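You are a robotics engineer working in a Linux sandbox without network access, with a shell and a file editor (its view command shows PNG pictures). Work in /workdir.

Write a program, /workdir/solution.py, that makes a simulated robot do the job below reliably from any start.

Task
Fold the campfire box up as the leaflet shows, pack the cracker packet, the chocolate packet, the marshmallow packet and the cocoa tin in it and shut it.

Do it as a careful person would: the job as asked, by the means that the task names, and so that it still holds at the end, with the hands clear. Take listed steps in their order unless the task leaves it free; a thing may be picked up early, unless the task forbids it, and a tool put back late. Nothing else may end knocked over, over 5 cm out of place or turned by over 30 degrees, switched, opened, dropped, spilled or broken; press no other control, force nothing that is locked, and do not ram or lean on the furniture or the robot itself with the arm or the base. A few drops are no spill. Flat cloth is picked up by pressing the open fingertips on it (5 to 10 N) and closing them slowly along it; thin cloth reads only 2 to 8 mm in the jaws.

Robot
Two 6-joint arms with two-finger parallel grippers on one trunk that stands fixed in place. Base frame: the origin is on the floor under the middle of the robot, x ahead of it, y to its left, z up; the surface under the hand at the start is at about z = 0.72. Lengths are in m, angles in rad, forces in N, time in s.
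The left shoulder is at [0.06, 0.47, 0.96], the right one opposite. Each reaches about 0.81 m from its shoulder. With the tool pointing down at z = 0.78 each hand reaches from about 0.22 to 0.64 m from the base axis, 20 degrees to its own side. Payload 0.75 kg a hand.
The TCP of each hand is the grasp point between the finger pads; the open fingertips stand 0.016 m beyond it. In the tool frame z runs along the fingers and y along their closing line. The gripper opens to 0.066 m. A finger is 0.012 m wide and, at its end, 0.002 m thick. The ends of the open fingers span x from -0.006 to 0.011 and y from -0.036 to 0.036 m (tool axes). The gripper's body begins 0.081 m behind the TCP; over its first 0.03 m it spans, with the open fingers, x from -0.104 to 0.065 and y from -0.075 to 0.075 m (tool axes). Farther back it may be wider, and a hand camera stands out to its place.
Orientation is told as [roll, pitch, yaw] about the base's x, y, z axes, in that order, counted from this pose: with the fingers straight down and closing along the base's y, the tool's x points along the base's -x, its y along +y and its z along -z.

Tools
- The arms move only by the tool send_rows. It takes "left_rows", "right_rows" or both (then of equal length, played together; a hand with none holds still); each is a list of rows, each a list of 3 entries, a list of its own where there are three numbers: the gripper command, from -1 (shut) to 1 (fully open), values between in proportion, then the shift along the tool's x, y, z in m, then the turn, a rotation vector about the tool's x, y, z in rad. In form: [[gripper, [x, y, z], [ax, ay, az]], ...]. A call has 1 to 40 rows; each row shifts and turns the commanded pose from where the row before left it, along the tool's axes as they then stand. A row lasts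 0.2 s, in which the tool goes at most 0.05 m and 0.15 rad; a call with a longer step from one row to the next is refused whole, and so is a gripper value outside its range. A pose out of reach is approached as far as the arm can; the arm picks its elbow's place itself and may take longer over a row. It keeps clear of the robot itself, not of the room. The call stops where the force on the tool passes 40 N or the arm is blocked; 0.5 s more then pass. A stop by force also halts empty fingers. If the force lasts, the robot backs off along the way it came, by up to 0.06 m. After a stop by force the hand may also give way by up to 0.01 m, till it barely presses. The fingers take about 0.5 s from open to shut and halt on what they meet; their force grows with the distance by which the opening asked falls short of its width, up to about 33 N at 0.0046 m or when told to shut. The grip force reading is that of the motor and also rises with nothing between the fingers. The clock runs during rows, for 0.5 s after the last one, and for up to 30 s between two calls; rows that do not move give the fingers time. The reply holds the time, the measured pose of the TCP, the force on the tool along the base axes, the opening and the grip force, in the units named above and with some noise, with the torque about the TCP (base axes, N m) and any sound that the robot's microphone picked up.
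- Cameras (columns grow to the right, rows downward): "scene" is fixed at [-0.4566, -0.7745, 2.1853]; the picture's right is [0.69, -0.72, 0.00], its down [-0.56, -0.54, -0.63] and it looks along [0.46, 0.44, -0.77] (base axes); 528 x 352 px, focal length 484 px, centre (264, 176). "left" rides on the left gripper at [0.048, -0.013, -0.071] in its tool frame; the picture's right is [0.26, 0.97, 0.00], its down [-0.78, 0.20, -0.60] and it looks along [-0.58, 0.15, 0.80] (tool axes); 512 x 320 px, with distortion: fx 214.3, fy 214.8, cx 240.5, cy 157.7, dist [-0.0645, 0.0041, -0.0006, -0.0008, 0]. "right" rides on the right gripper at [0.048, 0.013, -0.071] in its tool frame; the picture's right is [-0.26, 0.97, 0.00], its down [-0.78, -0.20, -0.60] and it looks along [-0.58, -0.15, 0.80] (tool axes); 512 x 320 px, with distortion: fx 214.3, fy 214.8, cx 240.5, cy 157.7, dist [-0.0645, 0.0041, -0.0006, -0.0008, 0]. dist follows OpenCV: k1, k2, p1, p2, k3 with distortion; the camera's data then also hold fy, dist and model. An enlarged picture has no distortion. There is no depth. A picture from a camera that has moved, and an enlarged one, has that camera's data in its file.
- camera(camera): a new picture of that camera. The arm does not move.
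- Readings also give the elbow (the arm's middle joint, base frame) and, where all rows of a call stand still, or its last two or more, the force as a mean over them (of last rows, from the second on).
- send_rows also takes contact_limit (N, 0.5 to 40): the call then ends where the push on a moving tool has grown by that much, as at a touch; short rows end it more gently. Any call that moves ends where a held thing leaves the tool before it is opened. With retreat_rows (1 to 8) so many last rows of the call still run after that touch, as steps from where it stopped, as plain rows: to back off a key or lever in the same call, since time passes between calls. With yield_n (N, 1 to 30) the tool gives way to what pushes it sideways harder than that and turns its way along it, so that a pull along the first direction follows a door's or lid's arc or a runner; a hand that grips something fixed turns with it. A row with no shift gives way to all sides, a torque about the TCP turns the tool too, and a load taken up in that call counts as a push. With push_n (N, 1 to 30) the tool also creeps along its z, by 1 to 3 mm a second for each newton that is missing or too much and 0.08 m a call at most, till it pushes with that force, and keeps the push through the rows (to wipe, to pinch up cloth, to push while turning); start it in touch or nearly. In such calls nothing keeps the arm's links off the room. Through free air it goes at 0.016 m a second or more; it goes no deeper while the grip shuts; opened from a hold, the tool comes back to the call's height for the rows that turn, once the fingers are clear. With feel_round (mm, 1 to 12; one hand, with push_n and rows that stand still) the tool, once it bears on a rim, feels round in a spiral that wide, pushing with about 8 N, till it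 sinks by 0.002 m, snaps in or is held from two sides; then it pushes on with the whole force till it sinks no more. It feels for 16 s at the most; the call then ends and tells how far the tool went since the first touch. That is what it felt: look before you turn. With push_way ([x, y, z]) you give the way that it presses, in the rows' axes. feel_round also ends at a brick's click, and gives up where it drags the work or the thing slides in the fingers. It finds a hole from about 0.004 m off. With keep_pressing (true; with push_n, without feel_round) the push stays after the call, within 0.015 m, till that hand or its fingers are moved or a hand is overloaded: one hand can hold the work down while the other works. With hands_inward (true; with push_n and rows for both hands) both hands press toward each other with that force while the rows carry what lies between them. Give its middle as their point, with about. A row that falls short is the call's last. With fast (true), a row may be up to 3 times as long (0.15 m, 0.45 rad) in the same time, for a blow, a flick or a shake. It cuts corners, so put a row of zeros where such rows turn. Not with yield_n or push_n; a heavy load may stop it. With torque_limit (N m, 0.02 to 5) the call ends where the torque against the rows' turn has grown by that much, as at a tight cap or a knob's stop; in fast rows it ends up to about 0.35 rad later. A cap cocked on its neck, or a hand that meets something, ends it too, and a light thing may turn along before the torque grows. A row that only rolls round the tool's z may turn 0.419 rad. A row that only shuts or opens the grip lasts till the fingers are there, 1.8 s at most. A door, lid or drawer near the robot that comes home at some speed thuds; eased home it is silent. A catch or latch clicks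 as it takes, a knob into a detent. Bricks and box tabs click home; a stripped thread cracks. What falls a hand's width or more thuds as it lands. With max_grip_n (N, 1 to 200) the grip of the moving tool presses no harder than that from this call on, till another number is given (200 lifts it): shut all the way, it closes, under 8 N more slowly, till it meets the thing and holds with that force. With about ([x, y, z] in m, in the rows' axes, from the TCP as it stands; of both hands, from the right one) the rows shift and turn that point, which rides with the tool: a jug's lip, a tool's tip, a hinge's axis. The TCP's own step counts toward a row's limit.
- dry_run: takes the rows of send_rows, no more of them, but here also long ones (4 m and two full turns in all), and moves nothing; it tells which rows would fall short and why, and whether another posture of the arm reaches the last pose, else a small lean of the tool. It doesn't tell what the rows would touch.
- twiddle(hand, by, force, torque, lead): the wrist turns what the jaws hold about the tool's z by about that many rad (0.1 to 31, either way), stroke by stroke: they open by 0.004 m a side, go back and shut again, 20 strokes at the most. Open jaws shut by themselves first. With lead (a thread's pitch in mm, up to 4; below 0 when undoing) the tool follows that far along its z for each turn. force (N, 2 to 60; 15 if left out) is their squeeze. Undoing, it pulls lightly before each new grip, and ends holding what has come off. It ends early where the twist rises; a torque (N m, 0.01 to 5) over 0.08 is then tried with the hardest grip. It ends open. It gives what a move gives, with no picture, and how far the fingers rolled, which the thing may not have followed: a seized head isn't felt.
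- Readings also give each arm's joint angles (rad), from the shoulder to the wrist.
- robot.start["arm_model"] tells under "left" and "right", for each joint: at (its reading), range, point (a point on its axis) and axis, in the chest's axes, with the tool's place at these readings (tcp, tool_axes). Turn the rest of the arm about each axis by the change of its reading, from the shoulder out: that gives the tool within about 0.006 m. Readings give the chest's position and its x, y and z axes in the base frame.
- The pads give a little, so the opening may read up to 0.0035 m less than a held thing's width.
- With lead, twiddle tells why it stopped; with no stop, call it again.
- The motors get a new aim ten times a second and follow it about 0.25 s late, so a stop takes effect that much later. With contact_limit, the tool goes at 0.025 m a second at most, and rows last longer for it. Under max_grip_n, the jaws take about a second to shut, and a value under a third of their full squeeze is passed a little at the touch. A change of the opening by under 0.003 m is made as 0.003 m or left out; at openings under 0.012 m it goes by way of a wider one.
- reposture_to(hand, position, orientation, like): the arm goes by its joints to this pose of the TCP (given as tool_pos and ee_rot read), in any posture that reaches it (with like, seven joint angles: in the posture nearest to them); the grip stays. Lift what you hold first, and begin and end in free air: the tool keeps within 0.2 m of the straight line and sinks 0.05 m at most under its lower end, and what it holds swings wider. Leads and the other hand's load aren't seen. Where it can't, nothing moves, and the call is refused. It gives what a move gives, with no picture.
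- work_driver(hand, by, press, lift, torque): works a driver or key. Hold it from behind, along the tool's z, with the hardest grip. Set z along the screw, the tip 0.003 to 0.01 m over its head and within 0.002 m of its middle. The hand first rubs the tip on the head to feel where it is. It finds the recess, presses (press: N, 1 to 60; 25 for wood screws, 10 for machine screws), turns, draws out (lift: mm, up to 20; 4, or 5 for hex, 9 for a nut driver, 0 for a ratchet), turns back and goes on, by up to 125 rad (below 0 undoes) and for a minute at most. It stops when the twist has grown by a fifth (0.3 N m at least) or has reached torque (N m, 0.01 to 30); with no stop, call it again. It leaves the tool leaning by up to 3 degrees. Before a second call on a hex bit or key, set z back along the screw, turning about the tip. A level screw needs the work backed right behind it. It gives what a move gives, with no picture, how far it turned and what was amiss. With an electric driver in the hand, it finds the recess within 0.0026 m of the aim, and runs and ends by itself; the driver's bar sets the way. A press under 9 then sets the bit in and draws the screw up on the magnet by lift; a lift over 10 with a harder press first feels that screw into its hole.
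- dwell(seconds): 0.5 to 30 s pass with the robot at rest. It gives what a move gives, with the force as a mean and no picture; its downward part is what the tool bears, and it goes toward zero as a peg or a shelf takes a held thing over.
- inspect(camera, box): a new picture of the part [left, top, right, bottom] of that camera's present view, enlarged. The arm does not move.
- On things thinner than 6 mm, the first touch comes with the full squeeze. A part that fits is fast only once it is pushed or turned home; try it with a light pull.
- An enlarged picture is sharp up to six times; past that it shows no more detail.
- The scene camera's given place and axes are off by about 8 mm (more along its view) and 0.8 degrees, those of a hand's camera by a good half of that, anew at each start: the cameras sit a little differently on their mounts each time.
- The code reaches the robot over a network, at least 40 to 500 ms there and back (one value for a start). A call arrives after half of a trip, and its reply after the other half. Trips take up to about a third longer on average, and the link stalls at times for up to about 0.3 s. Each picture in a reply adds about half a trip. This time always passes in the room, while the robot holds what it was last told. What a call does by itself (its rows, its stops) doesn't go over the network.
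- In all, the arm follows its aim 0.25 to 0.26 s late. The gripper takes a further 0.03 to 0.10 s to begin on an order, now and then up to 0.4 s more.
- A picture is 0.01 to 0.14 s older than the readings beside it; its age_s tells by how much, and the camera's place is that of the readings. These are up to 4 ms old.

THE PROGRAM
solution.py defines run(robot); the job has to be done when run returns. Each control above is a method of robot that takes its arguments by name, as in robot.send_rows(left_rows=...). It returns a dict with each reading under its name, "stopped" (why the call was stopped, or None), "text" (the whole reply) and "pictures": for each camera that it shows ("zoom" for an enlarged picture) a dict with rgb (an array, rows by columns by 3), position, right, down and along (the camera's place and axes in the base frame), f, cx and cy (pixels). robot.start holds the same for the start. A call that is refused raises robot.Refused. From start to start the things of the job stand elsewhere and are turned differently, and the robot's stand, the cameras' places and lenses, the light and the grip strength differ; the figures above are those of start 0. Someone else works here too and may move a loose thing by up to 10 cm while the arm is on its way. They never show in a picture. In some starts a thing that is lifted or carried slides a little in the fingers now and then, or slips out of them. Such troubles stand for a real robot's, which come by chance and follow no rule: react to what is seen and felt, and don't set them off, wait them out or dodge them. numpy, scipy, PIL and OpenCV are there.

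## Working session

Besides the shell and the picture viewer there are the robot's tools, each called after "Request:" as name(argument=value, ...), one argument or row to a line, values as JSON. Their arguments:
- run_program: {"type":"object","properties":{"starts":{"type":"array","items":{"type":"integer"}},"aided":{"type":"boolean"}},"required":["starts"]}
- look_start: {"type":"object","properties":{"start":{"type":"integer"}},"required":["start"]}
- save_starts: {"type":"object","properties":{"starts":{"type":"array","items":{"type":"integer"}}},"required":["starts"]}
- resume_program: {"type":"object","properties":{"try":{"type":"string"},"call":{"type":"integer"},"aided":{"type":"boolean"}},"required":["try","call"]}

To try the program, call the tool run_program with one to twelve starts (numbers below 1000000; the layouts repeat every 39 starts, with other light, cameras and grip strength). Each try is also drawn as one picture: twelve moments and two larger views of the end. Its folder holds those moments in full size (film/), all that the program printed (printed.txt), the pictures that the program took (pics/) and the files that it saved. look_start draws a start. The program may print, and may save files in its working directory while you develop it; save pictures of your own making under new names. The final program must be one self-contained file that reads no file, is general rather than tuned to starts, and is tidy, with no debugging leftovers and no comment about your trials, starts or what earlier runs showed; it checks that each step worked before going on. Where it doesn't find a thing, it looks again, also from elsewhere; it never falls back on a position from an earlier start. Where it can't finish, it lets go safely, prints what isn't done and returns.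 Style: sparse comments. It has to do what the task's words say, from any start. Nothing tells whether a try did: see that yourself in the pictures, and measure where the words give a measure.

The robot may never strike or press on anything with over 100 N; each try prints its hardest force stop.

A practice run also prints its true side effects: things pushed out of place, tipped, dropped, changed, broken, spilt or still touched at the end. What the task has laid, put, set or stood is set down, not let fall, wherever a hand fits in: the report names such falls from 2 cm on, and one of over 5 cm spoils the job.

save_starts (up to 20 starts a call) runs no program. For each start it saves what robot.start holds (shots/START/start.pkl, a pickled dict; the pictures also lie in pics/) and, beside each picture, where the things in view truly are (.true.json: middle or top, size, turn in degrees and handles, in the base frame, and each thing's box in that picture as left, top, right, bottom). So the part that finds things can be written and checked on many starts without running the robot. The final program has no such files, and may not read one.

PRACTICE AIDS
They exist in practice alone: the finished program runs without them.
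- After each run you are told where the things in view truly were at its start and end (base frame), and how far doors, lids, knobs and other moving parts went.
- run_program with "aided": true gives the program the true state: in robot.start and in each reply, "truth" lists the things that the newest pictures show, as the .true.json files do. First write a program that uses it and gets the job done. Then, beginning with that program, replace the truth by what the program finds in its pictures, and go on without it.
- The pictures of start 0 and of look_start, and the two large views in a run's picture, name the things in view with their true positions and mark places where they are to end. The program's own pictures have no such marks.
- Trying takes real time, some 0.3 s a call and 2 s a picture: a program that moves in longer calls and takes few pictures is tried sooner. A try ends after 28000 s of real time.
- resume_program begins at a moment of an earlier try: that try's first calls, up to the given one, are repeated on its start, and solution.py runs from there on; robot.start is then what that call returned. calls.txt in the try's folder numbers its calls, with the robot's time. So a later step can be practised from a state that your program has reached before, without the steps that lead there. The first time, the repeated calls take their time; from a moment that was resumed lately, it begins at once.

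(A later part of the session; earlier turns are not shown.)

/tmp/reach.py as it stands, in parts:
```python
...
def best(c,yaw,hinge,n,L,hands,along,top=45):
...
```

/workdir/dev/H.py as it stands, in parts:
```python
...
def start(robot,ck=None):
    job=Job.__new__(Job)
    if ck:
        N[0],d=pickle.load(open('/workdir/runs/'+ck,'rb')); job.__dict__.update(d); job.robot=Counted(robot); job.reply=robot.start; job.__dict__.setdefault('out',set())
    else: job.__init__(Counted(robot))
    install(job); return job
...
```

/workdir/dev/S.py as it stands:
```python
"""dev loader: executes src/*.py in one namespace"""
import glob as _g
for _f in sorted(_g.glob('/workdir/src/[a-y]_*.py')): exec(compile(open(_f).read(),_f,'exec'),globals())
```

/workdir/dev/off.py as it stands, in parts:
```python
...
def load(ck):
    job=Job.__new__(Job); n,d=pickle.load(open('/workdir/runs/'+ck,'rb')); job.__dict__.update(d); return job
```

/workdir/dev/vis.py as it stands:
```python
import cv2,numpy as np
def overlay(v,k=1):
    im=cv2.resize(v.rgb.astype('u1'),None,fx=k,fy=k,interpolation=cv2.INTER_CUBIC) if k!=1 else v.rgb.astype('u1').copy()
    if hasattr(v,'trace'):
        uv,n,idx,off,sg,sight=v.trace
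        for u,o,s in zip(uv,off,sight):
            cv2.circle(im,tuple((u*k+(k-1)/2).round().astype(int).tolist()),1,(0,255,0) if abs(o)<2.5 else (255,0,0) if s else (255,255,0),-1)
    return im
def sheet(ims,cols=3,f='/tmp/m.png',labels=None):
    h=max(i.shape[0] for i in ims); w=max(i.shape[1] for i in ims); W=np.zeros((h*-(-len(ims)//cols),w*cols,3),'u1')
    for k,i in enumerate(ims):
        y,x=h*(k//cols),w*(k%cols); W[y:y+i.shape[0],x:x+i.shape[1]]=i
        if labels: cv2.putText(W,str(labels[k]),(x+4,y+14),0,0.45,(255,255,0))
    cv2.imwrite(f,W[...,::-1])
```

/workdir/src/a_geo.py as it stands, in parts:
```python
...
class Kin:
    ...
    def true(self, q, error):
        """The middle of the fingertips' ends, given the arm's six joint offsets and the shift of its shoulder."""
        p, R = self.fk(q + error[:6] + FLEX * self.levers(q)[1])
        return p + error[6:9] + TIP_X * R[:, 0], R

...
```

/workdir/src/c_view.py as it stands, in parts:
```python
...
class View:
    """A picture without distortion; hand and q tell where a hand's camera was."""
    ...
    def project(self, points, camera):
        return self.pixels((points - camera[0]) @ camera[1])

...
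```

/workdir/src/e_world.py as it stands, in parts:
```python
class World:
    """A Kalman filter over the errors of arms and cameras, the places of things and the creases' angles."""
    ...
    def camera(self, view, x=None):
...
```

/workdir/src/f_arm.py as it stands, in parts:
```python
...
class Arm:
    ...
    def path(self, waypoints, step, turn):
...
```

View /tmp/m.png

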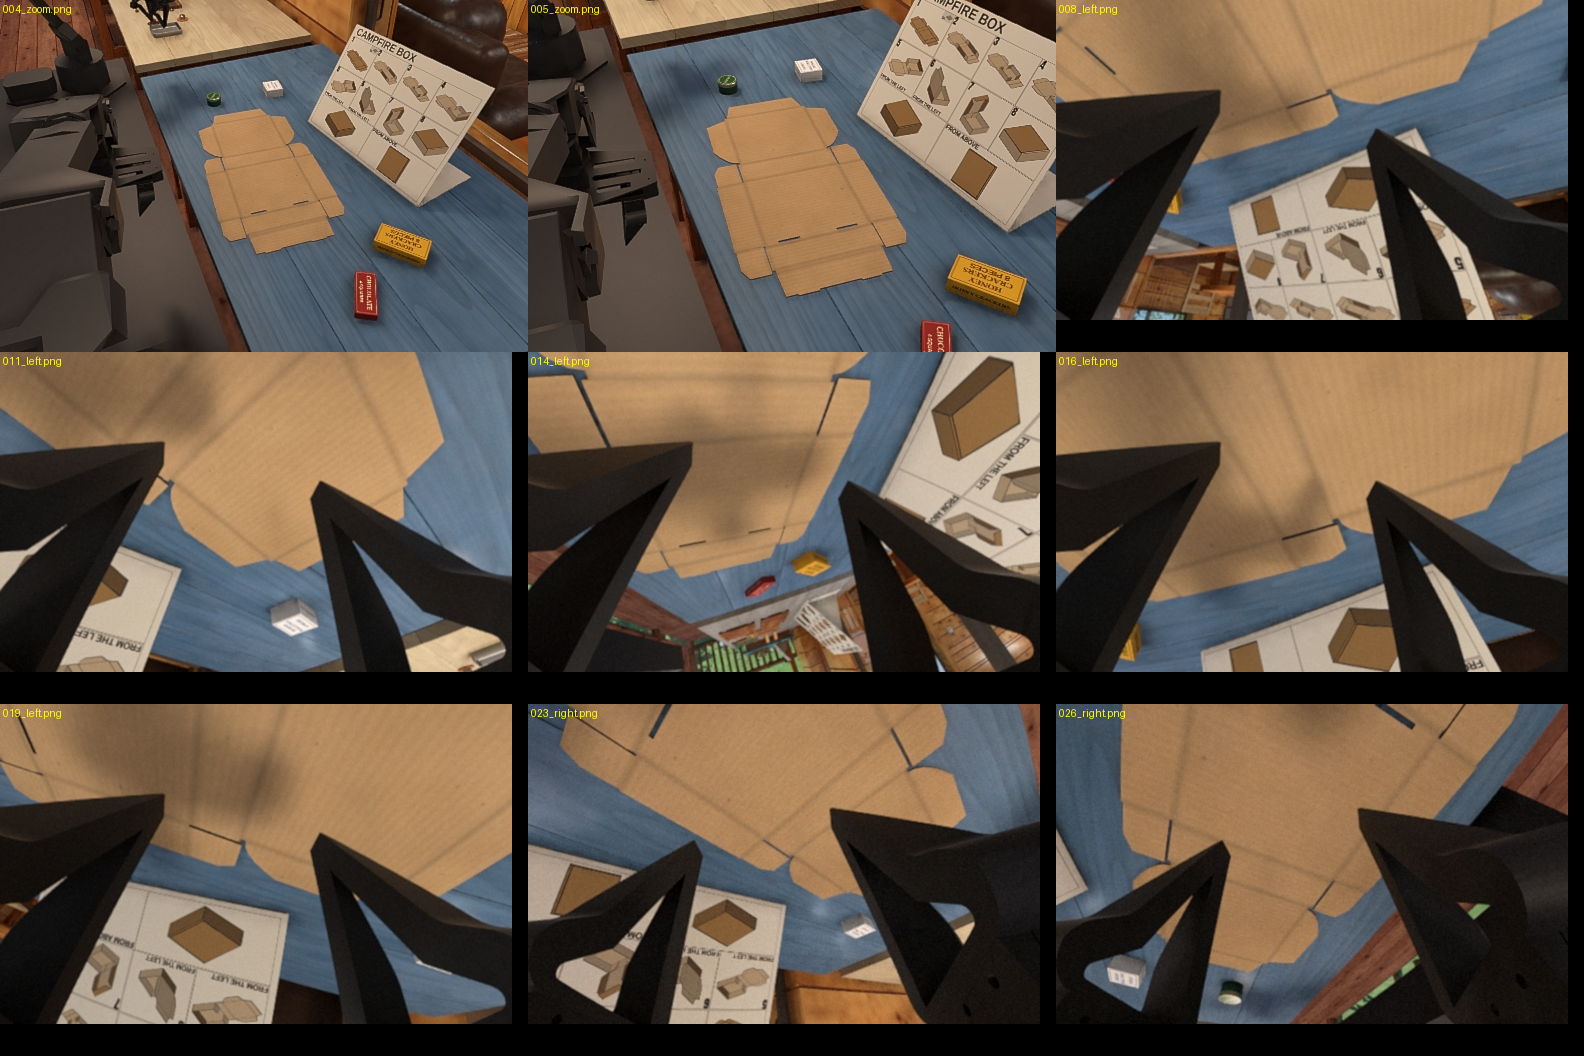

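```bash
cd /workdir && cat dev/lay.py; python3 - <<'EOF'
import json,glob
for s in range(39):
    T={}
    for f in glob.glob('/workdir/shots/%d/pics/*.true.json'%s):
        t=json.load(open(f))
        for x in (t if isinstance(t,list) else t.get('things',t)): T[x['name']]=x
    o='%2d '%s
    for n in ('campfire box','leaflet','cracker packet','chocolate packet','marshmallow packet','cocoa tin'):
        x=T.get(n); o+=' | '+('%.2f %5.2f %4.0f'%(*x['centre'][:2],x['yaw']) if x else ' '*15)
    print(o,[n for n in T if 'box' not in n and n not in('leaflet','cracker packet','chocolate packet','marshmallow packet','cocoa tin')])
EOF
```

```text
import pickle,json,glob,numpy as np,cv2,sys
sys.path.insert(0,'/workdir/dev')
HALF=[(0,-191),(86.5,-191),(89.5,-138),(93.5,-136),(95,-142.5),(130,-142.5),(140.3,-122.5),(141.7,-84),(141.7,84),(140.3,121.5),(130,141),(93,141),(93,146),(103,151),(112,161),(120,174),(129,189),(129,277),(87,293),(82.5,300),(70.5,341.5),(0,341.5)]
OUT=np.array(HALF+[(-x,y) for x,y in HALF[::-1]])/1000
def things(s):
    d={}
    for f in glob.glob(f'/workdir/shots/{s}/pics/*.true.json'):
        t=json.load(open(f))
        for x in (t if isinstance(t,list) else t['things']): d[x['name']]=x
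    return d
if __name__=='__main__':
    S=200; im=np.full((7*150,6*250,3),255,np.uint8)
    for s in range(39):
        d=things(s); ox,oy=250*(s%6),150*(s//6)
        px=lambda P:np.int32(np.c_[ox+125-P[:,1]*S,oy+148-(P[:,0]-0.08)*S])
        cv2.rectangle(im,(ox,oy),(ox+250,oy+150),(200,200,200))
        for x in (0.17,0.37,0.6): cv2.polylines(im,[px(np.array([[x,-.6],[x,.6]]))],False,(220,220,220))
        cv2.polylines(im,[px(np.array([[.1,0],[.8,0]]))],False,(220,220,220))
        for n,c in (('campfire box',(60,120,170)),('cracker packet',(0,190,220)),('chocolate packet',(0,0,200)),('marshmallow packet',(120,120,120)),('cocoa tin',(0,130,0))):
            if n not in d: continue
            t=d[n]; a=np.radians(t['yaw']); R=np.array([[np.cos(a),-np.sin(a)],[np.sin(a),np.cos(a)]])
            P=OUT if n[1]=='a' and n[0]=='c' else np.array([[1,1],[1,-1],[-1,-1],[-1,1]])*t['size'][:2]/2
            cv2.polylines(im,[px(P@R.T+t['centre'][:2])],True,c,1)
        b=d['campfire box']; cv2.putText(im,f"{s}: {b['centre'][0]:.2f} {b['centre'][1]:.2f} {b['yaw']:.0f}",(ox+3,oy+146),0,0.4,(0,0,0))
    cv2.imwrite('/tmp/m.png',im)
 0  | 0.37 -0.06  -22 |                 | 0.48 -0.38   34 | 0.36 -0.45  -42 | 0.60  0.40 -150 | 0.33  0.29  168 []
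 1  | 0.38  0.01   30 |                 | 0.50 -0.34 -158 | 0.28 -0.26  114 | 0.58  0.42   63 | 0.41  0.41 -116 []
 2  | 0.41 -0.01   -7 |                 | 0.58 -0.30  128 | 0.45 -0.36 -122 | 0.60  0.40  -98 | 0.40  0.41   51 []
 3  | 0.45  0.07  154 |                 | 0.23 -0.29   89 | 0.34 -0.41    1 | 0.42  0.33  -82 | 0.27  0.32 -137 []
 4  | 0.40 -0.03   34 |                 | 0.37 -0.26   38 | 0.54 -0.36  -56 | 0.51  0.45  -20 | 0.45  0.54   96 []
 5  | 0.35 -0.17  -13 |                 | 0.54 -0.43   85 | 0.30 -0.47   92 | 0.47  0.24  -66 | 0.41  0.33  139 []
 6  | 0.33  0.00  -21 |                 | 0.59 -0.32  -29 | 0.42 -0.28   28 | 0.32  0.39  -87 | 0.62  0.28  -95 []
 7  | 0.42  0.04   -8 |                 | 0.66 -0.30  116 | 0.46 -0.38   87 | 0.35  0.42  136 | 0.57  0.41  -64 []
 8  | 0.39 -0.12   13 |                 | 0.72 -0.28  130 | 0.38 -0.41  127 | 0.51  0.34  131 | 0.32  0.34  108 []
 9  | 0.39 -0.03    4 |                 | 0.51 -0.36  -89 | 0.39 -0.34  -27 | 0.64  0.29  155 | 0.46  0.39   32 []
10  | 0.38 -0.04   -5 |                 | 0.68 -0.34   48 | 0.38 -0.33   48 | 0.52  0.40  176 | 0.31  0.35  -38 []
11  | 0.35  0.01  -37 |                 | 0.52 -0.32  -17 | 0.34 -0.41 -110 | 0.29  0.39   37 | 0.43  0.34  -83 []
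12  | 0.37  0.04   12 |                 | 0.61 -0.23  164 | 0.36 -0.27  131 | 0.62  0.46  -41 | 0.56  0.35   36 []
13  | 0.47  0.00   -3 |                 | 0.64 -0.33   53 | 0.38 -0.31  -78 | 0.66  0.34 -101 | 0.35  0.45  -46 []
14  | 0.48  0.03  -14 |                 | 0.56 -0.44 -133 | 0.54 -0.25 -118 | 0.51  0.47 -117 | 0.33  0.32  129 []
15  | 0.46 -0.09   20 |                 | 0.55 -0.34   70 | 0.34 -0.37  -70 | 0.68  0.36  122 | 0.42  0.32  165 []
16  | 0.40  0.03  -31 |                 | 0.58 -0.41   61 | 0.45 -0.26  -17 | 0.58  0.40  -34 | 0.35  0.37    7 []
17  | 0.45 -0.21    2 |                 | 0.32 -0.43 -164 | 0.46 -0.54   66 | 0.37  0.19   79 | 0.27  0.28 -155 []
18  | 0.41 -0.18    9 |                 | 0.52 -0.47  146 | 0.33 -0.48  -74 | 0.50  0.34  170 | 0.47  0.21  -43 []
19  | 0.46 -0.04   11 |                 | 0.61 -0.43 -152 | 0.33 -0.46   34 | 0.30  0.42 -171 | 0.58  0.35  -69 []
20  | 0.46 -0.15   12 |                 | 0.69 -0.32 -157 | 0.37 -0.40  119 | 0.47  0.35 -118 | 0.33  0.22   98 []
21  | 0.41 -0.08    7 |                 | 0.68 -0.37   39 | 0.45 -0.35  -92 | 0.40  0.39  -12 | 0.52  0.31  164 []
22  | 0.45 -0.01  -16 |                 | 0.61 -0.30 -127 | 0.37 -0.28  161 | 0.43  0.41   63 | 0.34  0.20 -164 []
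23  | 0.43 -0.18   12 |                 | 0.62 -0.39 -171 | 0.35 -0.45 -152 | 0.50  0.20   70 | 0.38  0.22  -47 []
24  | 0.46 -0.15   11 |                 | 0.53 -0.45   62 | 0.41 -0.45   59 | 0.55  0.24  174 | 0.40  0.26   13 []
25  | 0.42  0.07  -25 |                 | 0.65 -0.27 -175 | 0.49 -0.23 -138 | 0.66  0.47   42 | 0.41  0.44    9 []
26  | 0.47  0.03    0 |                 | 0.60 -0.33   37 | 0.24 -0.20  -84 | 0.56  0.47   87 | 0.26  0.42  -74 []
27  | 0.47  0.03  169 |                 | 0.55 -0.38   12 | 0.35 -0.37  147 | 0.72  0.23   90 | 0.46  0.34  -63 []
28  | 0.41 -0.02   11 |                 | 0.57 -0.43  157 | 0.34 -0.39  -95 | 0.38  0.41  -23 | 0.56  0.27  177 []
29  | 0.35 -0.07    4 |                 | 0.57 -0.44   55 | 0.43 -0.42 -138 | 0.54  0.35  -93 | 0.45  0.37  167 []
30  | 0.41 -0.00  -18 |                 | 0.57 -0.33   85 | 0.46 -0.25  -14 | 0.61  0.42  104 | 0.51  0.41  106 []
31  | 0.44 -0.04   -2 |                 | 0.52 -0.38   53 | 0.64 -0.23 -137 | 0.55  0.36   39 | 0.39  0.44  151 []
32  | 0.40 -0.12   19 |                 | 0.45 -0.52  142 | 0.33 -0.39  -27 | 0.60  0.21    1 | 0.37  0.43   36 []
33  | 0.43 -0.00   16 |                 | 0.41 -0.32  132 | 0.61 -0.38   95 | 0.69  0.31 -101 | 0.45  0.45 -163 []
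34  | 0.41 -0.06   23 |                 | 0.43 -0.50   74 | 0.33 -0.50  -67 | 0.56  0.33  -10 | 0.55  0.21  -90 []
35  | 0.47  0.01    4 |                 | 0.52 -0.39   92 | 0.62 -0.24   32 | 0.33  0.39  123 | 0.48  0.43   48 []
36  | 0.37 -0.09    4 |                 | 0.55 -0.37  -30 | 0.33 -0.38   70 | 0.60  0.32 -124 | 0.28  0.41   44 []
37  | 0.44 -0.14   31 |                 | 0.69 -0.37 -124 | 0.47 -0.42  -55 | 0.56  0.34   90 | 0.39  0.22 -133 []
38  | 0.45  0.08  179 |                 | 0.61 -0.38  137 | 0.30 -0.31  126 | 0.29  0.33 -164 | 0.40  0.51   67 []
```

```bash
cd /workdir && cat > /tmp/t.py <<'EOF'
import sys,pickle; sys.path.insert(0,'/workdir/dev')
from S import *
from vis import sheet
ims=[]
for s in range(39):
    st=pickle.load(open(f'/workdir/shots/{s}/start.pkl','rb')); v=View(st['pictures']['scene']); w=World()
    cam=w.camera(v); uv=v.project(np.array([[0.5,0,0.78]]),cam)[0]; r=0.55*v.f/np.linalg.norm(cam[0]-[.5,0,.75])
    M=np.array([[130/r,0,130-uv[0]*130/r],[0,130/r,100-uv[1]*130/r]])
    ims.append(cv2.warpAffine(st['pictures']['scene']['rgb'],M,(260,200),flags=cv2.INTER_CUBIC))
    if s<40: print(s,np.round(v.eye,2),round(v.f),end=' | ')
sheet(ims,7,labels=list(range(39)))
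EOF
python3 /tmp/t.py
```

```text
0 [-0.46 -0.77  2.19] 484 | 1 [-0.07  0.56  1.56] 453 | 2 [ 0.12 -0.69  1.4 ] 377 | 3 [-0.17  0.54  1.41] 433 | 4 [0.46 0.96 1.42] 360 | 5 [-0.54  0.96  1.91] 484 | 6 [ 0.15 -0.22  1.78] 402 | 7 [0.26 0.77 1.42] 359 | 8 [0.38 0.75 1.51] 372 | 9 [0.22 0.66 1.48] 391 | 10 [0.13 0.72 1.54] 466 | 11 [ 0.08 -0.18  1.77] 464 | 12 [0.16 0.77 1.46] 379 | 13 [-0.23 -0.43  1.48] 484 | 14 [ 0.26 -0.73  1.55] 392 | 15 [-0.21  0.56  1.89] 484 | 16 [0.01 0.99 1.68] 484 | 17 [0.22 0.68 1.47] 356 | 18 [-0.36  0.77  2.17] 484 | 19 [-0.51 -0.95  2.08] 484 | 20 [ 0.12 -0.6   1.59] 418 | 21 [-0.   -0.37  1.67] 468 | 22 [0.01 0.75 1.43] 484 | 23 [ 0.28 -0.9   1.37] 472 | 24 [-0.4   0.68  2.1 ] 484 | 25 [0.29 0.73 1.57] 366 | 26 [0.07 1.06 1.78] 484 | 27 [ 0.13 -1.13  1.52] 484 | 28 [ 0.07 -0.49  1.69] 398 | 29 [ 0.22 -1.18  1.54] 484 | 30 [ 0.24 -0.7   1.42] 382 | 31 [-0.5   0.75  2.12] 484 | 32 [ 0.27 -0.91  1.4 ] 413 | 33 [-0.47 -1.39  2.32] 484 | 34 [0.2  0.69 1.37] 454 | 35 [0.04 0.25 2.08] 484 | 36 [-0.41  0.94  2.13] 484 | 37 [0.37 0.76 1.38] 374 | 38 [0.1  0.87 1.49] 484 | 
```

View /tmp/m.png

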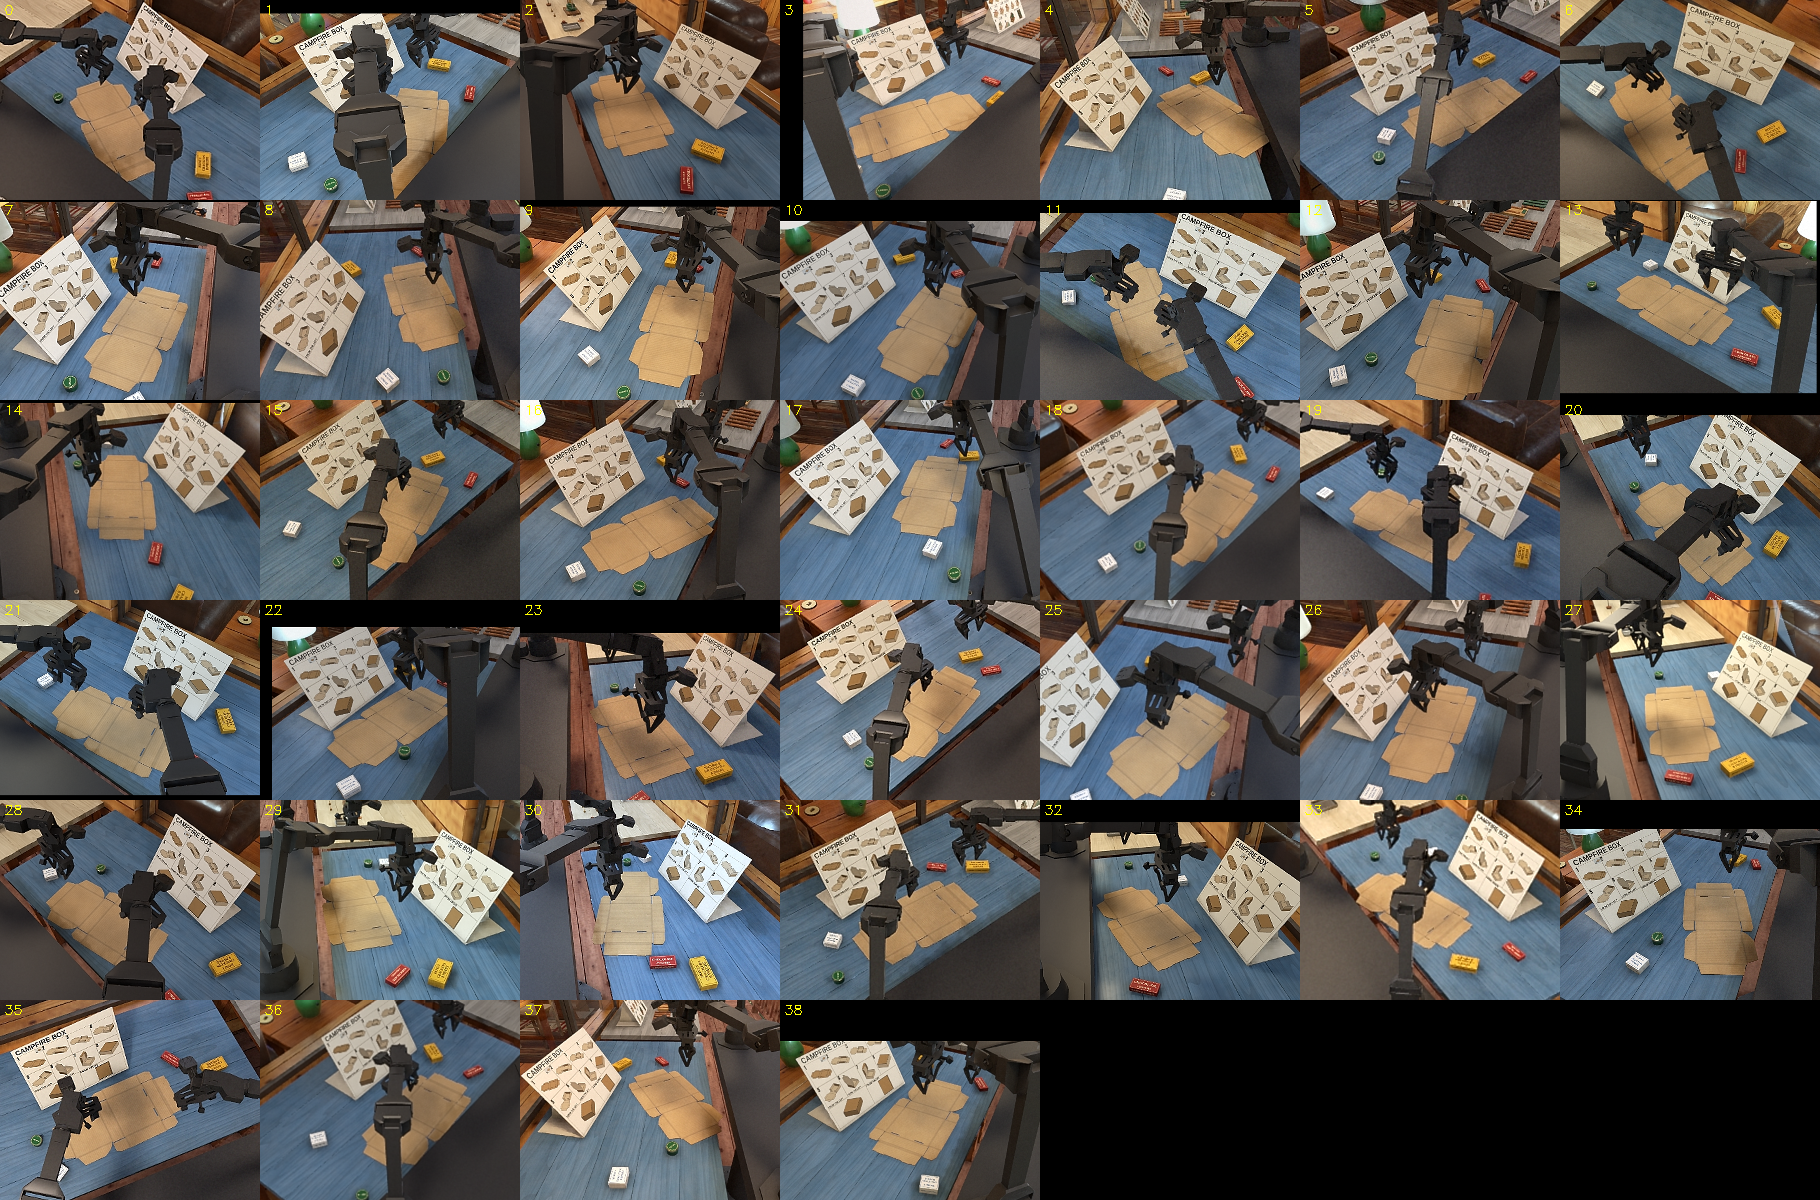

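```bash
cd /workdir && dev/o 070_start2 | sed -e 's/lf=51 //' | awk '{n=substr($1,2)+0; if($1=="VIEW")n=$2; if(n>=502&&n<=580)print}' | cut -c1-130
```

```text
#502 1084 travel:fold l[-100 235 31] e[-0.0 -0.2 0.3] F[1 -1 2] o66 b[2 -0 -0]  
  VIEW 503 left ok n76 0.99 front=90 top=90 inner=89 flap=50 ls=90 lfe=90 lbe=90 rs=88 rfe=90 rbe=90 | b[3 2 -0]
#504 1085 fold l[-101 236 29] e[-1.3 1.4 -2.4] F[-5 4 2] o66 b[3 2 -0]  
#505 1086 seat l A[-21.4 9.1 -3.4] B[44.5 5.1] o66.0 S0 F[-2 -1 3] T0.16 b[3 2 -0]  
#506 1087 seat l A[-20.4 4.3 -3.5] B[45.5 0.3] o66.0 S0 F[-1 -1 15] T0.75 b[3 2 -0]  
#507 1089 seat l A[-20.0 4.3 -3.7] B[45.3 0.1] o65.5 S0 F[0 1 37] T1.34 b[3 2 -0]  
#508 1090 seat l A[-19.9 3.6 -2.9] B[45.6 0.2] o65.5 S0 F[1 1 20] T0.48 b[3 2 -0]  
#509 1091 seat l A[-20.0 3.2 -2.5] B[46.0 0.4] o66.0 S0 F[3 2 22] T-0.92 b[3 2 -0]  
#510 1092 move l A[-20.0 3.2 -2.3] B[45.8 0.5] o65.8 S0 F[6 3 22] T-0.95 b[3 2 -0]  
#511 grip A[-19.4 3.1] B[41.8 0.6] o61.3 S9 Fz22 b[3 2 -0]  
#512 1095 move l A[-19.5 3.0 -2.3] B[41.7 0.5] o61.3 S9 F[7 4 26] T-0.89 b[3 2 -0]  
#513 grip A[-19.5 3.0] B[41.6 0.7] o61.2 S12 Fz25 b[3 2 -0]  
#514 1102 move l A[-19.5 3.0 9.3] B[33.7 11.7] o53.9 S0 F[3 2 19] T-0.62 b[2 2 -0]  
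#515 grip A[-18.4 3.2] B[28.1 10.9] o47.1 S0 Fz19 b[2 2 -0]  
#516 1106 let_go l A[-20.8 3.3 9.4] B[43.8 14.0] o65.5 S0 F[-5 -4 8] T-0.18 b[4 1 -0]  
#517 1108 let_go l A[-15.5 23.2 10.1] B[49.3 34.8] o65.8 S0 F[-4 -3 -5] T0.00 b[4 1 -0]  
#518 1110 travel:fold l[-97 236 63] e[0.2 1.0 0.2] F[1 -1 3] o66 b[4 1 -0]  
  VIEW 519 left ok n95 0.99 front=90 top=90 inner=89 flap=50 ls=90 lfe=90 lbe=90 rs=88 rfe=90 rbe=90 | b[3 2 -0]
#520 1113 fold l[-99 236 30] e[0.4 1.0 -0.6] F[1 -1 3] o66 b[3 2 -0]  
#521 1115 seat l A[-20.8 8.7 -3.6] B[44.9 4.6] o65.8 S0 F[-1 -2 3] T0.18 b[3 2 -0]  
#522 1116 seat l A[-20.0 4.2 -3.6] B[45.7 0.1] o65.8 S0 F[0 2 11] T0.46 b[3 2 -0]  
#523 1118 seat l A[-19.8 4.1 -3.6] B[45.6 -0.0] o65.5 S0 F[-1 -1 34] T1.25 b[3 2 -0]  
#524 1119 seat l A[-19.5 3.4 -3.0] B[45.8 0.0] o65.4 S0 F[1 2 22] T0.53 b[3 2 -0]  
#525 1120 seat l A[-19.8 2.8 -2.4] B[45.6 0.0] o65.5 S0 F[4 2 20] T-0.69 b[3 2 -0]  
#526 1120 move l A[-19.8 2.7 -2.2] B[45.7 0.2] o65.5 S0 F[6 4 25] T-0.98 b[3 2 -0]  
#527 grip A[-19.5 2.8] B[41.5 0.4] o61.1 S9 Fz24 b[2 2 -0]  
#528 1124 move l A[-19.6 2.8 9.3] B[37.1 12.1] o57.4 S0 F[6 4 23] T-0.88 b[2 2 -0]  
#529 grip A[-18.6 3.1] B[30.3 11.2] o49.6 S0 Fz20 b[2 2 -0]  
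#530 1128 let_go l A[-20.8 3.1 9.6] B[43.7 14.0] o65.4 S0 F[-4 -4 8] T-0.13 b[4 2 -0]  
#531 1130 let_go l A[-16.5 23.3 10.1] B[48.2 34.9] o65.8 S0 F[-6 -4 -5] T-0.05 b[4 2 -0]  
#532 1132 travel:fold l[-98 236 63] e[-0.2 0.5 0.2] F[3 -1 3] o66 b[4 2 -0]  
  VIEW 533 left ok n96 0.99 front=90 top=90 inner=89 flap=50 ls=90 lfe=90 lbe=90 rs=88 rfe=90 rbe=90 | b[3 2 -0]
#534 1135 fold l[-99 236 31] e[0.2 1.0 -0.0] F[1 -1 2] o66 b[3 2 -0]  
#535 1136 seat l A[-21.3 8.6 -3.5] B[44.4 4.6] o65.8 S0 F[-1 -1 2] T0.17 b[3 2 -0]  
#536 1138 seat l A[-20.3 4.2 -3.6] B[45.4 0.1] o65.8 S0 F[-1 0 11] T0.56 b[3 2 -0]  
#537 1139 seat l A[-20.1 4.0 -3.6] B[45.3 -0.1] o65.5 S0 F[-1 -1 33] T1.22 b[3 2 -0]  
#538 1140 seat l A[-19.8 2.9 -2.7] B[45.4 -0.2] o65.3 S0 F[2 1 22] T0.53 b[3 2 -0]  
#539 1141 seat l A[-20.0 2.8 -2.6] B[45.4 -0.1] o65.5 S0 F[0 1 25] T0.70 b[3 2 -0]  
#540 1142 move l A[-20.1 2.7 -2.5] B[45.4 -0.2] o65.5 S0 F[4 3 25] T0.51 b[3 2 -0]  
#541 grip A[-19.6 2.8] B[41.7 0.1] o61.3 S9 Fz22 b[2 2 -0]  
#542 1145 move l A[-19.7 3.2 9.4] B[37.1 12.6] o57.6 S0 F[5 4 21] T-0.83 b[2 2 -0]  
#543 grip A[-18.4 3.1] B[30.8 11.4] o49.9 S0 Fz18 b[1 2 1]  
#544 1149 let_go l A[-20.7 3.1 9.6] B[43.3 14.0] o65.0 S0 F[-3 -2 11] T-0.27 b[3 1 -0]  
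#545 1151 let_go l A[-16.8 23.6 9.9] B[47.7 34.9] o65.5 S0 F[-6 -5 -6] T0.02 b[3 1 -0]  
#546 1153 travel:fold l[-97 235 63] e[0.7 0.4 -0.2] F[1 -1 2] o66 b[3 1 -0]  
  VIEW 547 left ok n94 0.99 front=90 top=90 inner=89 flap=50 ls=90 lfe=90 lbe=90 rs=88 rfe=91 rbe=90 | b[2 1 -0]
#548 1156 fold l[-99 237 31] e[0.6 1.7 -0.5] F[1 -1 3] o66 b[2 1 -0]  
#549 1158 seat l A[-20.9 8.0 -3.6] B[44.5 3.9] o65.5 S0 F[-2 -2 2] T0.13 b[2 1 -0]  
#550 1159 seat l A[-20.9 4.4 -3.7] B[44.7 0.1] o65.7 S0 F[-0 1 13] T0.52 b[2 1 -0]  
#551 1160 seat l A[-20.6 4.1 -3.6] B[44.6 -0.0] o65.3 S0 F[-1 -0 34] T1.20 b[2 1 -0]  
#552 1162 seat l A[-20.2 3.4 -2.8] B[44.9 0.2] o65.1 S0 F[2 1 21] T0.46 b[2 1 -0]  
#553 1163 seat l A[-20.3 2.9 -2.4] B[44.8 0.2] o65.1 S0 F[4 2 20] T-0.58 b[2 1 -0]  
#554 1164 move l A[-20.3 2.9 -2.4] B[44.8 0.2] o65.1 S0 F[4 2 24] T-0.53 b[2 1 -0]  
#555 grip A[-19.7 2.6] B[41.5 0.2] o61.3 S12 Fz22 llw=1 b[2 1 -0]  
#556 1166 move l A[-19.5 2.8 9.5] B[40.1 12.7] o60.4 S9 F[7 4 24] T-1.18 llw=18 b[2 1 -0]  
#557 grip A[-19.5 2.6] B[39.7 13.1] o60.1 S11 Fz26 llw=19 b[2 1 -0]  
#558 1174 move l A[-19.9 3.1 18.5] B[35.8 21.7] o58.7 S10 F[8 5 26] T-1.04 llw=31 b[2 1 -0]  
#559 grip A[-20.0 3.1] B[35.7 21.8] o58.7 S11 Fz27 llw=32 b[2 1 -0]  
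#560 1181 move l A[-18.3 3.5 26.4] B[31.0 27.9] o55.0 S9 F[10 5 27] T-0.82 llw=42 b[2 1 -0]  
#561 grip A[-14.6 3.1] B[32.0 27.0] o52.4 S10 Fz27 llw=41 b[2 1 -0]  
#562 1188 move l A[-15.0 3.4 34.3] B[27.0 32.0] o50.8 S5 F[13 8 28] T-0.78 llw=50 b[2 1 -0]  
#563 grip A[-14.8 3.5] B[26.6 31.8] o50.1 S10 Fz28 llw=49 b[3 1 1]  
#564 1197 let_go l A[-16.2 3.1 13.9] B[47.3 18.9] o65.4 S0 F[-3 -3 8] T-0.14 llw=25 b[5 1 1]  
#565 1199 let_go l A[-13.4 23.5 14.2] B[50.6 39.6] o66.0 S0 F[-6 -5 -5] T-0.04 llw=25 b[5 1 1]  
#566 1201 travel:fold l[-97 236 63] e[0.8 1.3 0.4] F[2 -1 3] o66 llw=25 b[5 1 1]  
  VIEW 567 left ok n97 0.99 front=90 top=90 inner=89 flap=50 ls=90 lfe=90 lbe=90 lw=16 rs=88 rfe=90 rbe=90 | llw=25 b[3 4 1]
#568 1204 fold l[-98 237 56] e[0.2 1.8 -0.4] F[-4 4 2] o66 llw=25 b[3 4 1]  
#569 1206 seat l A[-20.6 7.2 0.2] B[45.4 7.5] o66.0 S0 F[2 1 3] T0.12 llw=25 b[3 4 1]  
#570 1207 seat l A[-20.9 3.0 0.2] B[44.7 3.2] o65.7 S0 F[6 5 8] T-0.17 llw=25 b[3 4 1]  
#571 1209 seat l A[-22.2 2.6 -0.1] B[43.2 2.6] o65.4 S0 F[2 1 22] T-0.55 llw=25 b[4 3 1]  
#572 1210 move l A[-22.3 2.6 0.0] B[43.1 2.6] o65.4 S0 F[7 4 23] T-0.92 llw=25 b[4 3 1]  
#573 grip A[-21.9 2.7] B[36.4 2.5] o58.3 S2 Fz20 llw=25 b[4 3 1]  
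#574 1212 move l A[-21.9 2.6 0.1] B[36.4 2.8] o58.3 S2 F[6 5 21] T-0.80 llw=26 b[4 3 1]  
#575 grip A[-21.9 2.6] B[36.0 3.0] o57.9 S8 Fz22 llw=26 b[4 3 1]  
#576 1220 move l A[-21.9 3.0 9.8] B[32.7 12.4] o55.4 S9 F[5 2 20] T-0.66 llw=42 b[4 3 1]  
#577 grip A[-22.0 3.0] B[32.6 12.4] o55.4 S8 Fz20 llw=42 b[4 3 1]  
#578 1227 move l A[-22.2 3.2 18.7] B[27.1 19.9] o52.0 S6 F[6 4 20] T-0.76 llw=56 b[4 3 1]  
#579 grip A[-22.2 3.3] B[26.9 20.1] o51.9 S7 Fz19 llw=56 b[4 3 1]  
#580 1234 move l A[-21.2 3.7 26.7] B[21.2 25.0] o47.4 S6 F[7 4 19] T-0.61 llw=69 b[4 3 1]  
```

```bash
cd /workdir && cat > /tmp/t.py <<'EOF'
import sys,pickle,json,glob; sys.path.insert(0,'/workdir/dev')
from S import *
from vis import sheet
import collections
D=collections.defaultdict(list); crops=collections.defaultdict(list)
for s in range(39):
    st=pickle.load(open(f'/workdir/shots/{s}/start.pkl','rb'))
    for cam in ('scene','left','right'):
        f=glob.glob(f'/workdir/shots/{s}/pics/*{cam}*.true.json')
        if not f: continue
        t=json.load(open(f[0])); t=t if isinstance(t,list) else t['things']
        rgb=st['pictures'][cam]['rgb'].astype('f4')+2
        tab=(rgb[...,2]>1.15*rgb[...,0])&(rgb[...,2]>50)
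        if tab.sum()>500: m=np.median(rgb[tab],0); D['table'].append([np.log(m[0]/m[1]),np.log(m[2]/m[1]),m[1]])
        for x in t:
            if x['name'] in ITEMS and 'box' in x:
                l,tp,r,b=x['box']; c=rgb[max(tp,0):b+1,max(l,0):r+1]
                if c.shape[0]<6 or c.shape[1]<6: continue
                k=max(c.shape[:2])+8; cx,cy=(l+r)//2,(tp+b)//2
                crops[x['name']].append(cv2.resize(cv2.getRectSubPix(st['pictures'][cam]['rgb'],(k,k),(cx,cy)),(56,56),interpolation=cv2.INTER_CUBIC))
                h,w=c.shape[:2]; c=c[h//4:h-h//4,w//4:w-w//4].reshape(-1,3); m=np.median(c,0)
                D[x['name']].append([np.log(m[0]/m[1]),np.log(m[2]/m[1]),m[1]])
for k,v in D.items(): print(k,len(v),np.percentile(v,[3,15,50,85,97],axis=0).T.round(2).tolist())
ims=[]
for k in ITEMS: ims+=(crops[k]+[np.zeros((56,56,3),'u1')]*56)[:56]
sheet(ims,28)
EOF
python3 /tmp/t.py
```

```text
table 117 [[-0.3, -0.26, -0.21, -0.18, -0.15], [0.1, 0.13, 0.17, 0.22, 0.25], [96.0, 101.0, 113.0, 129.0, 141.52]]
cracker packet 96 [[-0.09, 0.15, 0.28, 0.33, 0.39], [-1.2, -1.1, -0.91, -0.23, -0.07], [29.52, 76.88, 135.0, 159.0, 188.3]]
chocolate packet 87 [[0.06, 0.27, 0.79, 0.94, 1.03], [-0.33, -0.22, -0.14, -0.04, 0.05], [39.16, 54.0, 68.5, 91.2, 157.52]]
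cocoa tin 77 [[-0.68, -0.54, -0.36, -0.26, -0.16], [-0.62, -0.57, -0.5, -0.36, -0.14], [34.44, 81.4, 98.0, 110.3, 130.0]]
marshmallow packet 73 [[-0.11, -0.02, 0.01, 0.04, 0.05], [-0.08, -0.05, -0.02, 0.03, 0.09], [88.16, 157.8, 219.5, 248.2, 256.0]]
```

View /tmp/m.png

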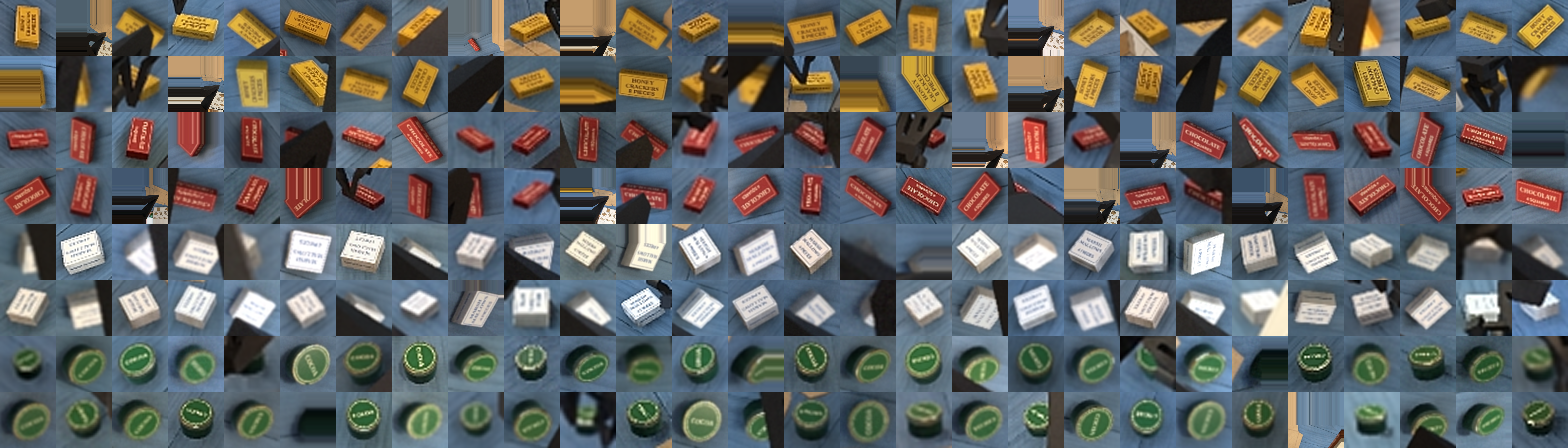

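```bash
cd /workdir && cat > dev/packopt.py <<'EOF'
import numpy as np, itertools, sys
from scipy.optimize import minimize
SZ={'cr':(105,54,28),'ch':(90,40,18),'ma':(58,52,28),'ti':(45,45,28)}
N=list(SZ)
def rgap(c1,h1,r1,c2,h2,r2):
    d=np.abs(c1-c2)-h1-h2
    return (np.hypot(*np.maximum(d,0)) if (d>0).any() else d.max())-r1-r2
def cons(v,axis,order,mirror,wing=79):
    # axis[n]: closing direction 0=x,1=y ; long side is across it
    m=v[-1]; C={n:v[2*i:2*i+2] for i,n in enumerate(N)}; off={'cr':v[8],'ch':v[9],'ma':0,'ti':0}; out=[]
    H={}
    for n in N:
        L,W,_=SZ[n]; H[n]=(np.zeros(2),22.5) if n=='ti' else (np.array([W,L] if axis[n]==0 else [L,W])/2,0)
    for k,n in enumerate(order):
        c=C[n]; h,r=H[n]; e=h+r; a=axis[n]
        out+=[wing-c[0]-e[0]-m,wing+c[0]-e[0]-m,c[1]-e[1]+75-m,81.8-c[1]-e[1]-m+1]
        tipz=3+SZ[n][2]-(13 if n!='ch' else 11); th=lambda z:2+0.41*(z-tipz)
        g=c.copy(); g[1-a]+=off[n]
        t=SZ[n][1]/2+2.5+th(53)
        out+=[90-abs(g[0])-t-m+1] if a==0 else [g[1]-t+78.4-m+1,81.8-g[1]-t-m+3]
        for o in order[:k]:
            out.append(rgap(c,h,r,C[o],*H[o])-m)
            hh=np.zeros(2); hh[a]=SZ[n][1]/2+2.5+th(3+SZ[o][2]); hh[1-a]=10
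            out.append(rgap(g,hh,0,C[o],*H[o])-m+1.5)
        s=-1 if mirror else 1; wpos=np.array([395,-10*s])+s*g; sh=np.array([60,-470 if n in('cr','ch') else 470])
        out.append(600-np.linalg.norm(wpos-sh))
    out+=[12-v[8],12+v[8],12-v[9],12+v[9]]
    return np.array(out)
rng=np.random.default_rng(0)
mirror=int(sys.argv[1]); res=[]
orders=[('cr','ch','ma','ti'),('ch','cr','ma','ti'),('cr','ch','ti','ma'),('ch','cr','ti','ma'),('ma','ti','cr','ch'),('ti','ma','ch','cr'),('ma','ti','ch','cr'),('ti','ma','cr','ch'),('cr','ma','ti','ch'),('ch','ti','ma','cr'),('ch','ma','cr','ti'),('cr','ma','ch','ti'),('cr','ti','ch','ma')]
for ax in itertools.product((0,1),repeat=4):
    axis=dict(zip(N,ax)); best=None
    for t in range(45):
        order=orders[t%len(orders)]
        v=np.r_[rng.uniform(-50,50,8),0,0,0]
        r=minimize(lambda v:-v[-1],v,constraints={'type':'ineq','fun':cons,'args':(axis,order,mirror)},method='SLSQP',options={'maxiter':30})
        if cons(r.x,axis,order,mirror).min()>-0.05 and (best is None or r.x[-1]>best[0]): best=(r.x[-1],order,r.x.round(0).tolist())
    if best: res.append((round(best[0],1),axis,*best[1:]))
for r in sorted(res,key=lambda r:-r[0])[:6]: print(mirror,r)
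EOF
(timeout 550 python3 dev/packopt.py 0 > /tmp/p0.txt & timeout 550 python3 dev/packopt.py 1 > /tmp/p1.txt; wait); cat /tmp/p0.txt /tmp/p1.txt
```

```text
0 (np.float64(2.7), {'cr': 1, 'ch': 1, 'ma': 1, 'ti': 1}, ('cr', 'ch', 'ti', 'ma'), [24.0, -31.0, -29.0, 40.0, 47.0, 33.0, -54.0, -9.0, 0.0, 0.0, 3.0])
0 (np.float64(2.6), {'cr': 0, 'ch': 0, 'ma': 0, 'ti': 0}, ('cr', 'ma', 'ti', 'ch'), [43.0, -20.0, -19.0, 35.0, -41.0, -43.0, 38.0, 58.0, 0.0, 0.0, 3.0])
0 (np.float64(2.4), {'cr': 0, 'ch': 1, 'ma': 0, 'ti': 0}, ('ti', 'ma', 'cr', 'ch'), [43.0, -19.0, -32.0, -12.0, -43.0, 51.0, 28.0, 58.0, 0.0, 0.0, 2.0])
0 (np.float64(2.2), {'cr': 0, 'ch': 1, 'ma': 1, 'ti': 0}, ('ti', 'ma', 'ch', 'cr'), [43.0, -16.0, -32.0, -35.0, -48.0, 25.0, 5.0, 58.0, 12.0, 0.0, 2.0])
0 (np.float64(1.9), {'cr': 1, 'ch': 1, 'ma': 0, 'ti': 1}, ('ch', 'cr', 'ma', 'ti'), [22.0, -32.0, 29.0, 21.0, -44.0, 52.0, -55.0, -36.0, 0.0, -12.0, 2.0])
0 (np.float64(1.1), {'cr': 1, 'ch': 1, 'ma': 0, 'ti': 0}, ('ch', 'ti', 'ma', 'cr'), [-25.0, -32.0, 27.0, 16.0, -45.0, 45.0, 47.0, 59.0, -2.0, 0.0, 1.0])
1 (np.float64(2.7), {'cr': 1, 'ch': 1, 'ma': 1, 'ti': 1}, ('cr', 'ch', 'ti', 'ma'), [24.0, -31.0, -31.0, 36.0, 45.0, 33.0, -54.0, -17.0, -2.0, 0.0, 3.0])
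1 (np.float64(2.6), {'cr': 0, 'ch': 0, 'ma': 0, 'ti': 0}, ('cr', 'ma', 'ti', 'ch'), [43.0, -20.0, -18.0, 35.0, -23.0, -43.0, 40.0, 58.0, 0.0, 9.0, 3.0])
1 (np.float64(2.4), {'cr': 0, 'ch': 1, 'ma': 0, 'ti': 0}, ('cr', 'ti', 'ch', 'ma'), [43.0, 28.0, -32.0, 39.0, -35.0, -20.0, 47.0, -49.0, 0.0, 0.0, 2.0])
1 (np.float64(1.0), {'cr': 1, 'ch': 0, 'ma': 0, 'ti': 0}, ('cr', 'ti', 'ch', 'ma'), [26.0, -33.0, -48.0, 37.0, 44.0, 52.0, -4.0, 18.0, 3.0, 12.0, 1.0])
1 (np.float64(1.0), {'cr': 1, 'ch': 0, 'ma': 0, 'ti': 1}, ('cr', 'ma', 'ti', 'ch'), [-26.0, 38.0, 48.0, -26.0, -15.0, -45.0, 55.0, 42.0, 0.0, 10.0, 1.0])
1 (np.float64(0.5), {'cr': 0, 'ch': 0, 'ma': 0, 'ti': 1}, ('cr', 'ma', 'ch', 'ti'), [-45.0, 13.0, 48.0, 36.0, 43.0, -39.0, 5.0, 23.0, 11.0, 0.0, 1.0])
```

```bash
cd /workdir && sed -i 's/wing=79/wing=81.5/; s/(13 if n!=.ch. else 11)/(11 if n!="ch" else 10)/' dev/packopt.py && sed -i "s/^mirror=int(sys.argv\[1\]); res=\[\]/mirror=int(sys.argv[1]); res=[]\nif len(sys.argv)>2: SZ['ma']=(52,58,28)/" dev/packopt.py && sed -i 's/for ax in itertools.product((0,1),repeat=4):/for ax in [(1,1,1,1),(1,1,1,0),(1,1,0,1),(1,1,0,0),(0,0,0,0),(0,1,0,0),(0,0,0,1),(0,1,1,0),(0,1,0,1)]:/; s/range(45)/range(65)/' dev/packopt.py && (timeout 550 python3 dev/packopt.py 0 > /tmp/p0.txt & timeout 550 python3 dev/packopt.py 0 w > /tmp/p1.txt; wait); cat /tmp/p0.txt; echo; cat /tmp/p1.txt
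```

```text
0 (np.float64(4.3), {'cr': 1, 'ch': 1, 'ma': 1, 'ti': 1}, ('cr', 'ti', 'ch', 'ma'), [-25.0, 35.0, 30.0, -19.0, -48.0, -31.0, 55.0, 40.0, 0.0, 11.0, 4.0])
0 (np.float64(3.5), {'cr': 0, 'ch': 1, 'ma': 0, 'ti': 0}, ('cr', 'ch', 'ti', 'ma'), [42.0, -8.0, -33.0, 11.0, -39.0, -42.0, -47.0, 57.0, -9.0, 0.0, 3.0])
0 (np.float64(3.0), {'cr': 0, 'ch': 0, 'ma': 0, 'ti': 1}, ('ch', 'cr', 'ma', 'ti'), [43.0, -16.0, -10.0, -27.0, -26.0, 51.0, -56.0, -11.0, 0.0, 0.0, 3.0])
0 (np.float64(2.6), {'cr': 0, 'ch': 0, 'ma': 0, 'ti': 0}, ('cr', 'ch', 'ti', 'ma'), [14.0, -20.0, -47.0, -27.0, -44.0, 51.0, 24.0, 58.0, 0.0, 0.0, 3.0])
0 (np.float64(2.6), {'cr': 0, 'ch': 1, 'ma': 1, 'ti': 0}, ('cr', 'ch', 'ti', 'ma'), [41.0, -20.0, -34.0, 20.0, -38.0, -32.0, 29.0, 58.0, 0.0, 0.0, 3.0])
0 (np.float64(1.5), {'cr': 1, 'ch': 1, 'ma': 0, 'ti': 0}, ('ma', 'ti', 'cr', 'ch'), [28.0, 24.0, 35.0, -36.0, -38.0, -37.0, -49.0, 21.0, -11.0, 0.0, 1.0])

0 (np.float64(3.5), {'cr': 0, 'ch': 1, 'ma': 0, 'ti': 0}, ('cr', 'ch', 'ti', 'ma'), [42.0, -14.0, -33.0, 11.0, -33.0, -39.0, -15.0, 57.0, -12.0, 0.0, 3.0])
0 (np.float64(3.4), {'cr': 1, 'ch': 1, 'ma': 1, 'ti': 1}, ('cr', 'ch', 'ti', 'ma'), [23.0, 30.0, 33.0, -31.0, -44.0, -29.0, -56.0, 33.0, -12.0, 0.0, 3.0])
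0 (np.float64(3.0), {'cr': 0, 'ch': 0, 'ma': 0, 'ti': 1}, ('ch', 'cr', 'ma', 'ti'), [43.0, -16.0, -10.0, -22.0, -26.0, 54.0, -56.0, -5.0, 0.0, 0.0, 3.0])
0 (np.float64(2.6), {'cr': 0, 'ch': 0, 'ma': 0, 'ti': 0}, ('cr', 'ch', 'ti', 'ma'), [17.0, -20.0, -47.0, -26.0, -41.0, 49.0, 31.0, 58.0, 0.0, 0.0, 3.0])
0 (np.float64(2.4), {'cr': 0, 'ch': 1, 'ma': 1, 'ti': 0}, ('ch', 'ma', 'cr', 'ti'), [44.0, -20.0, -34.0, -34.0, -21.0, 24.0, 40.0, 57.0, 0.0, 0.0, 2.0])
0 (np.float64(2.0), {'cr': 1, 'ch': 1, 'ma': 1, 'ti': 0}, ('ti', 'ma', 'ch', 'cr'), [-27.0, 37.0, 18.0, -15.0, 54.0, 36.0, -48.0, -47.0, -7.0, -9.0, 2.0])
```

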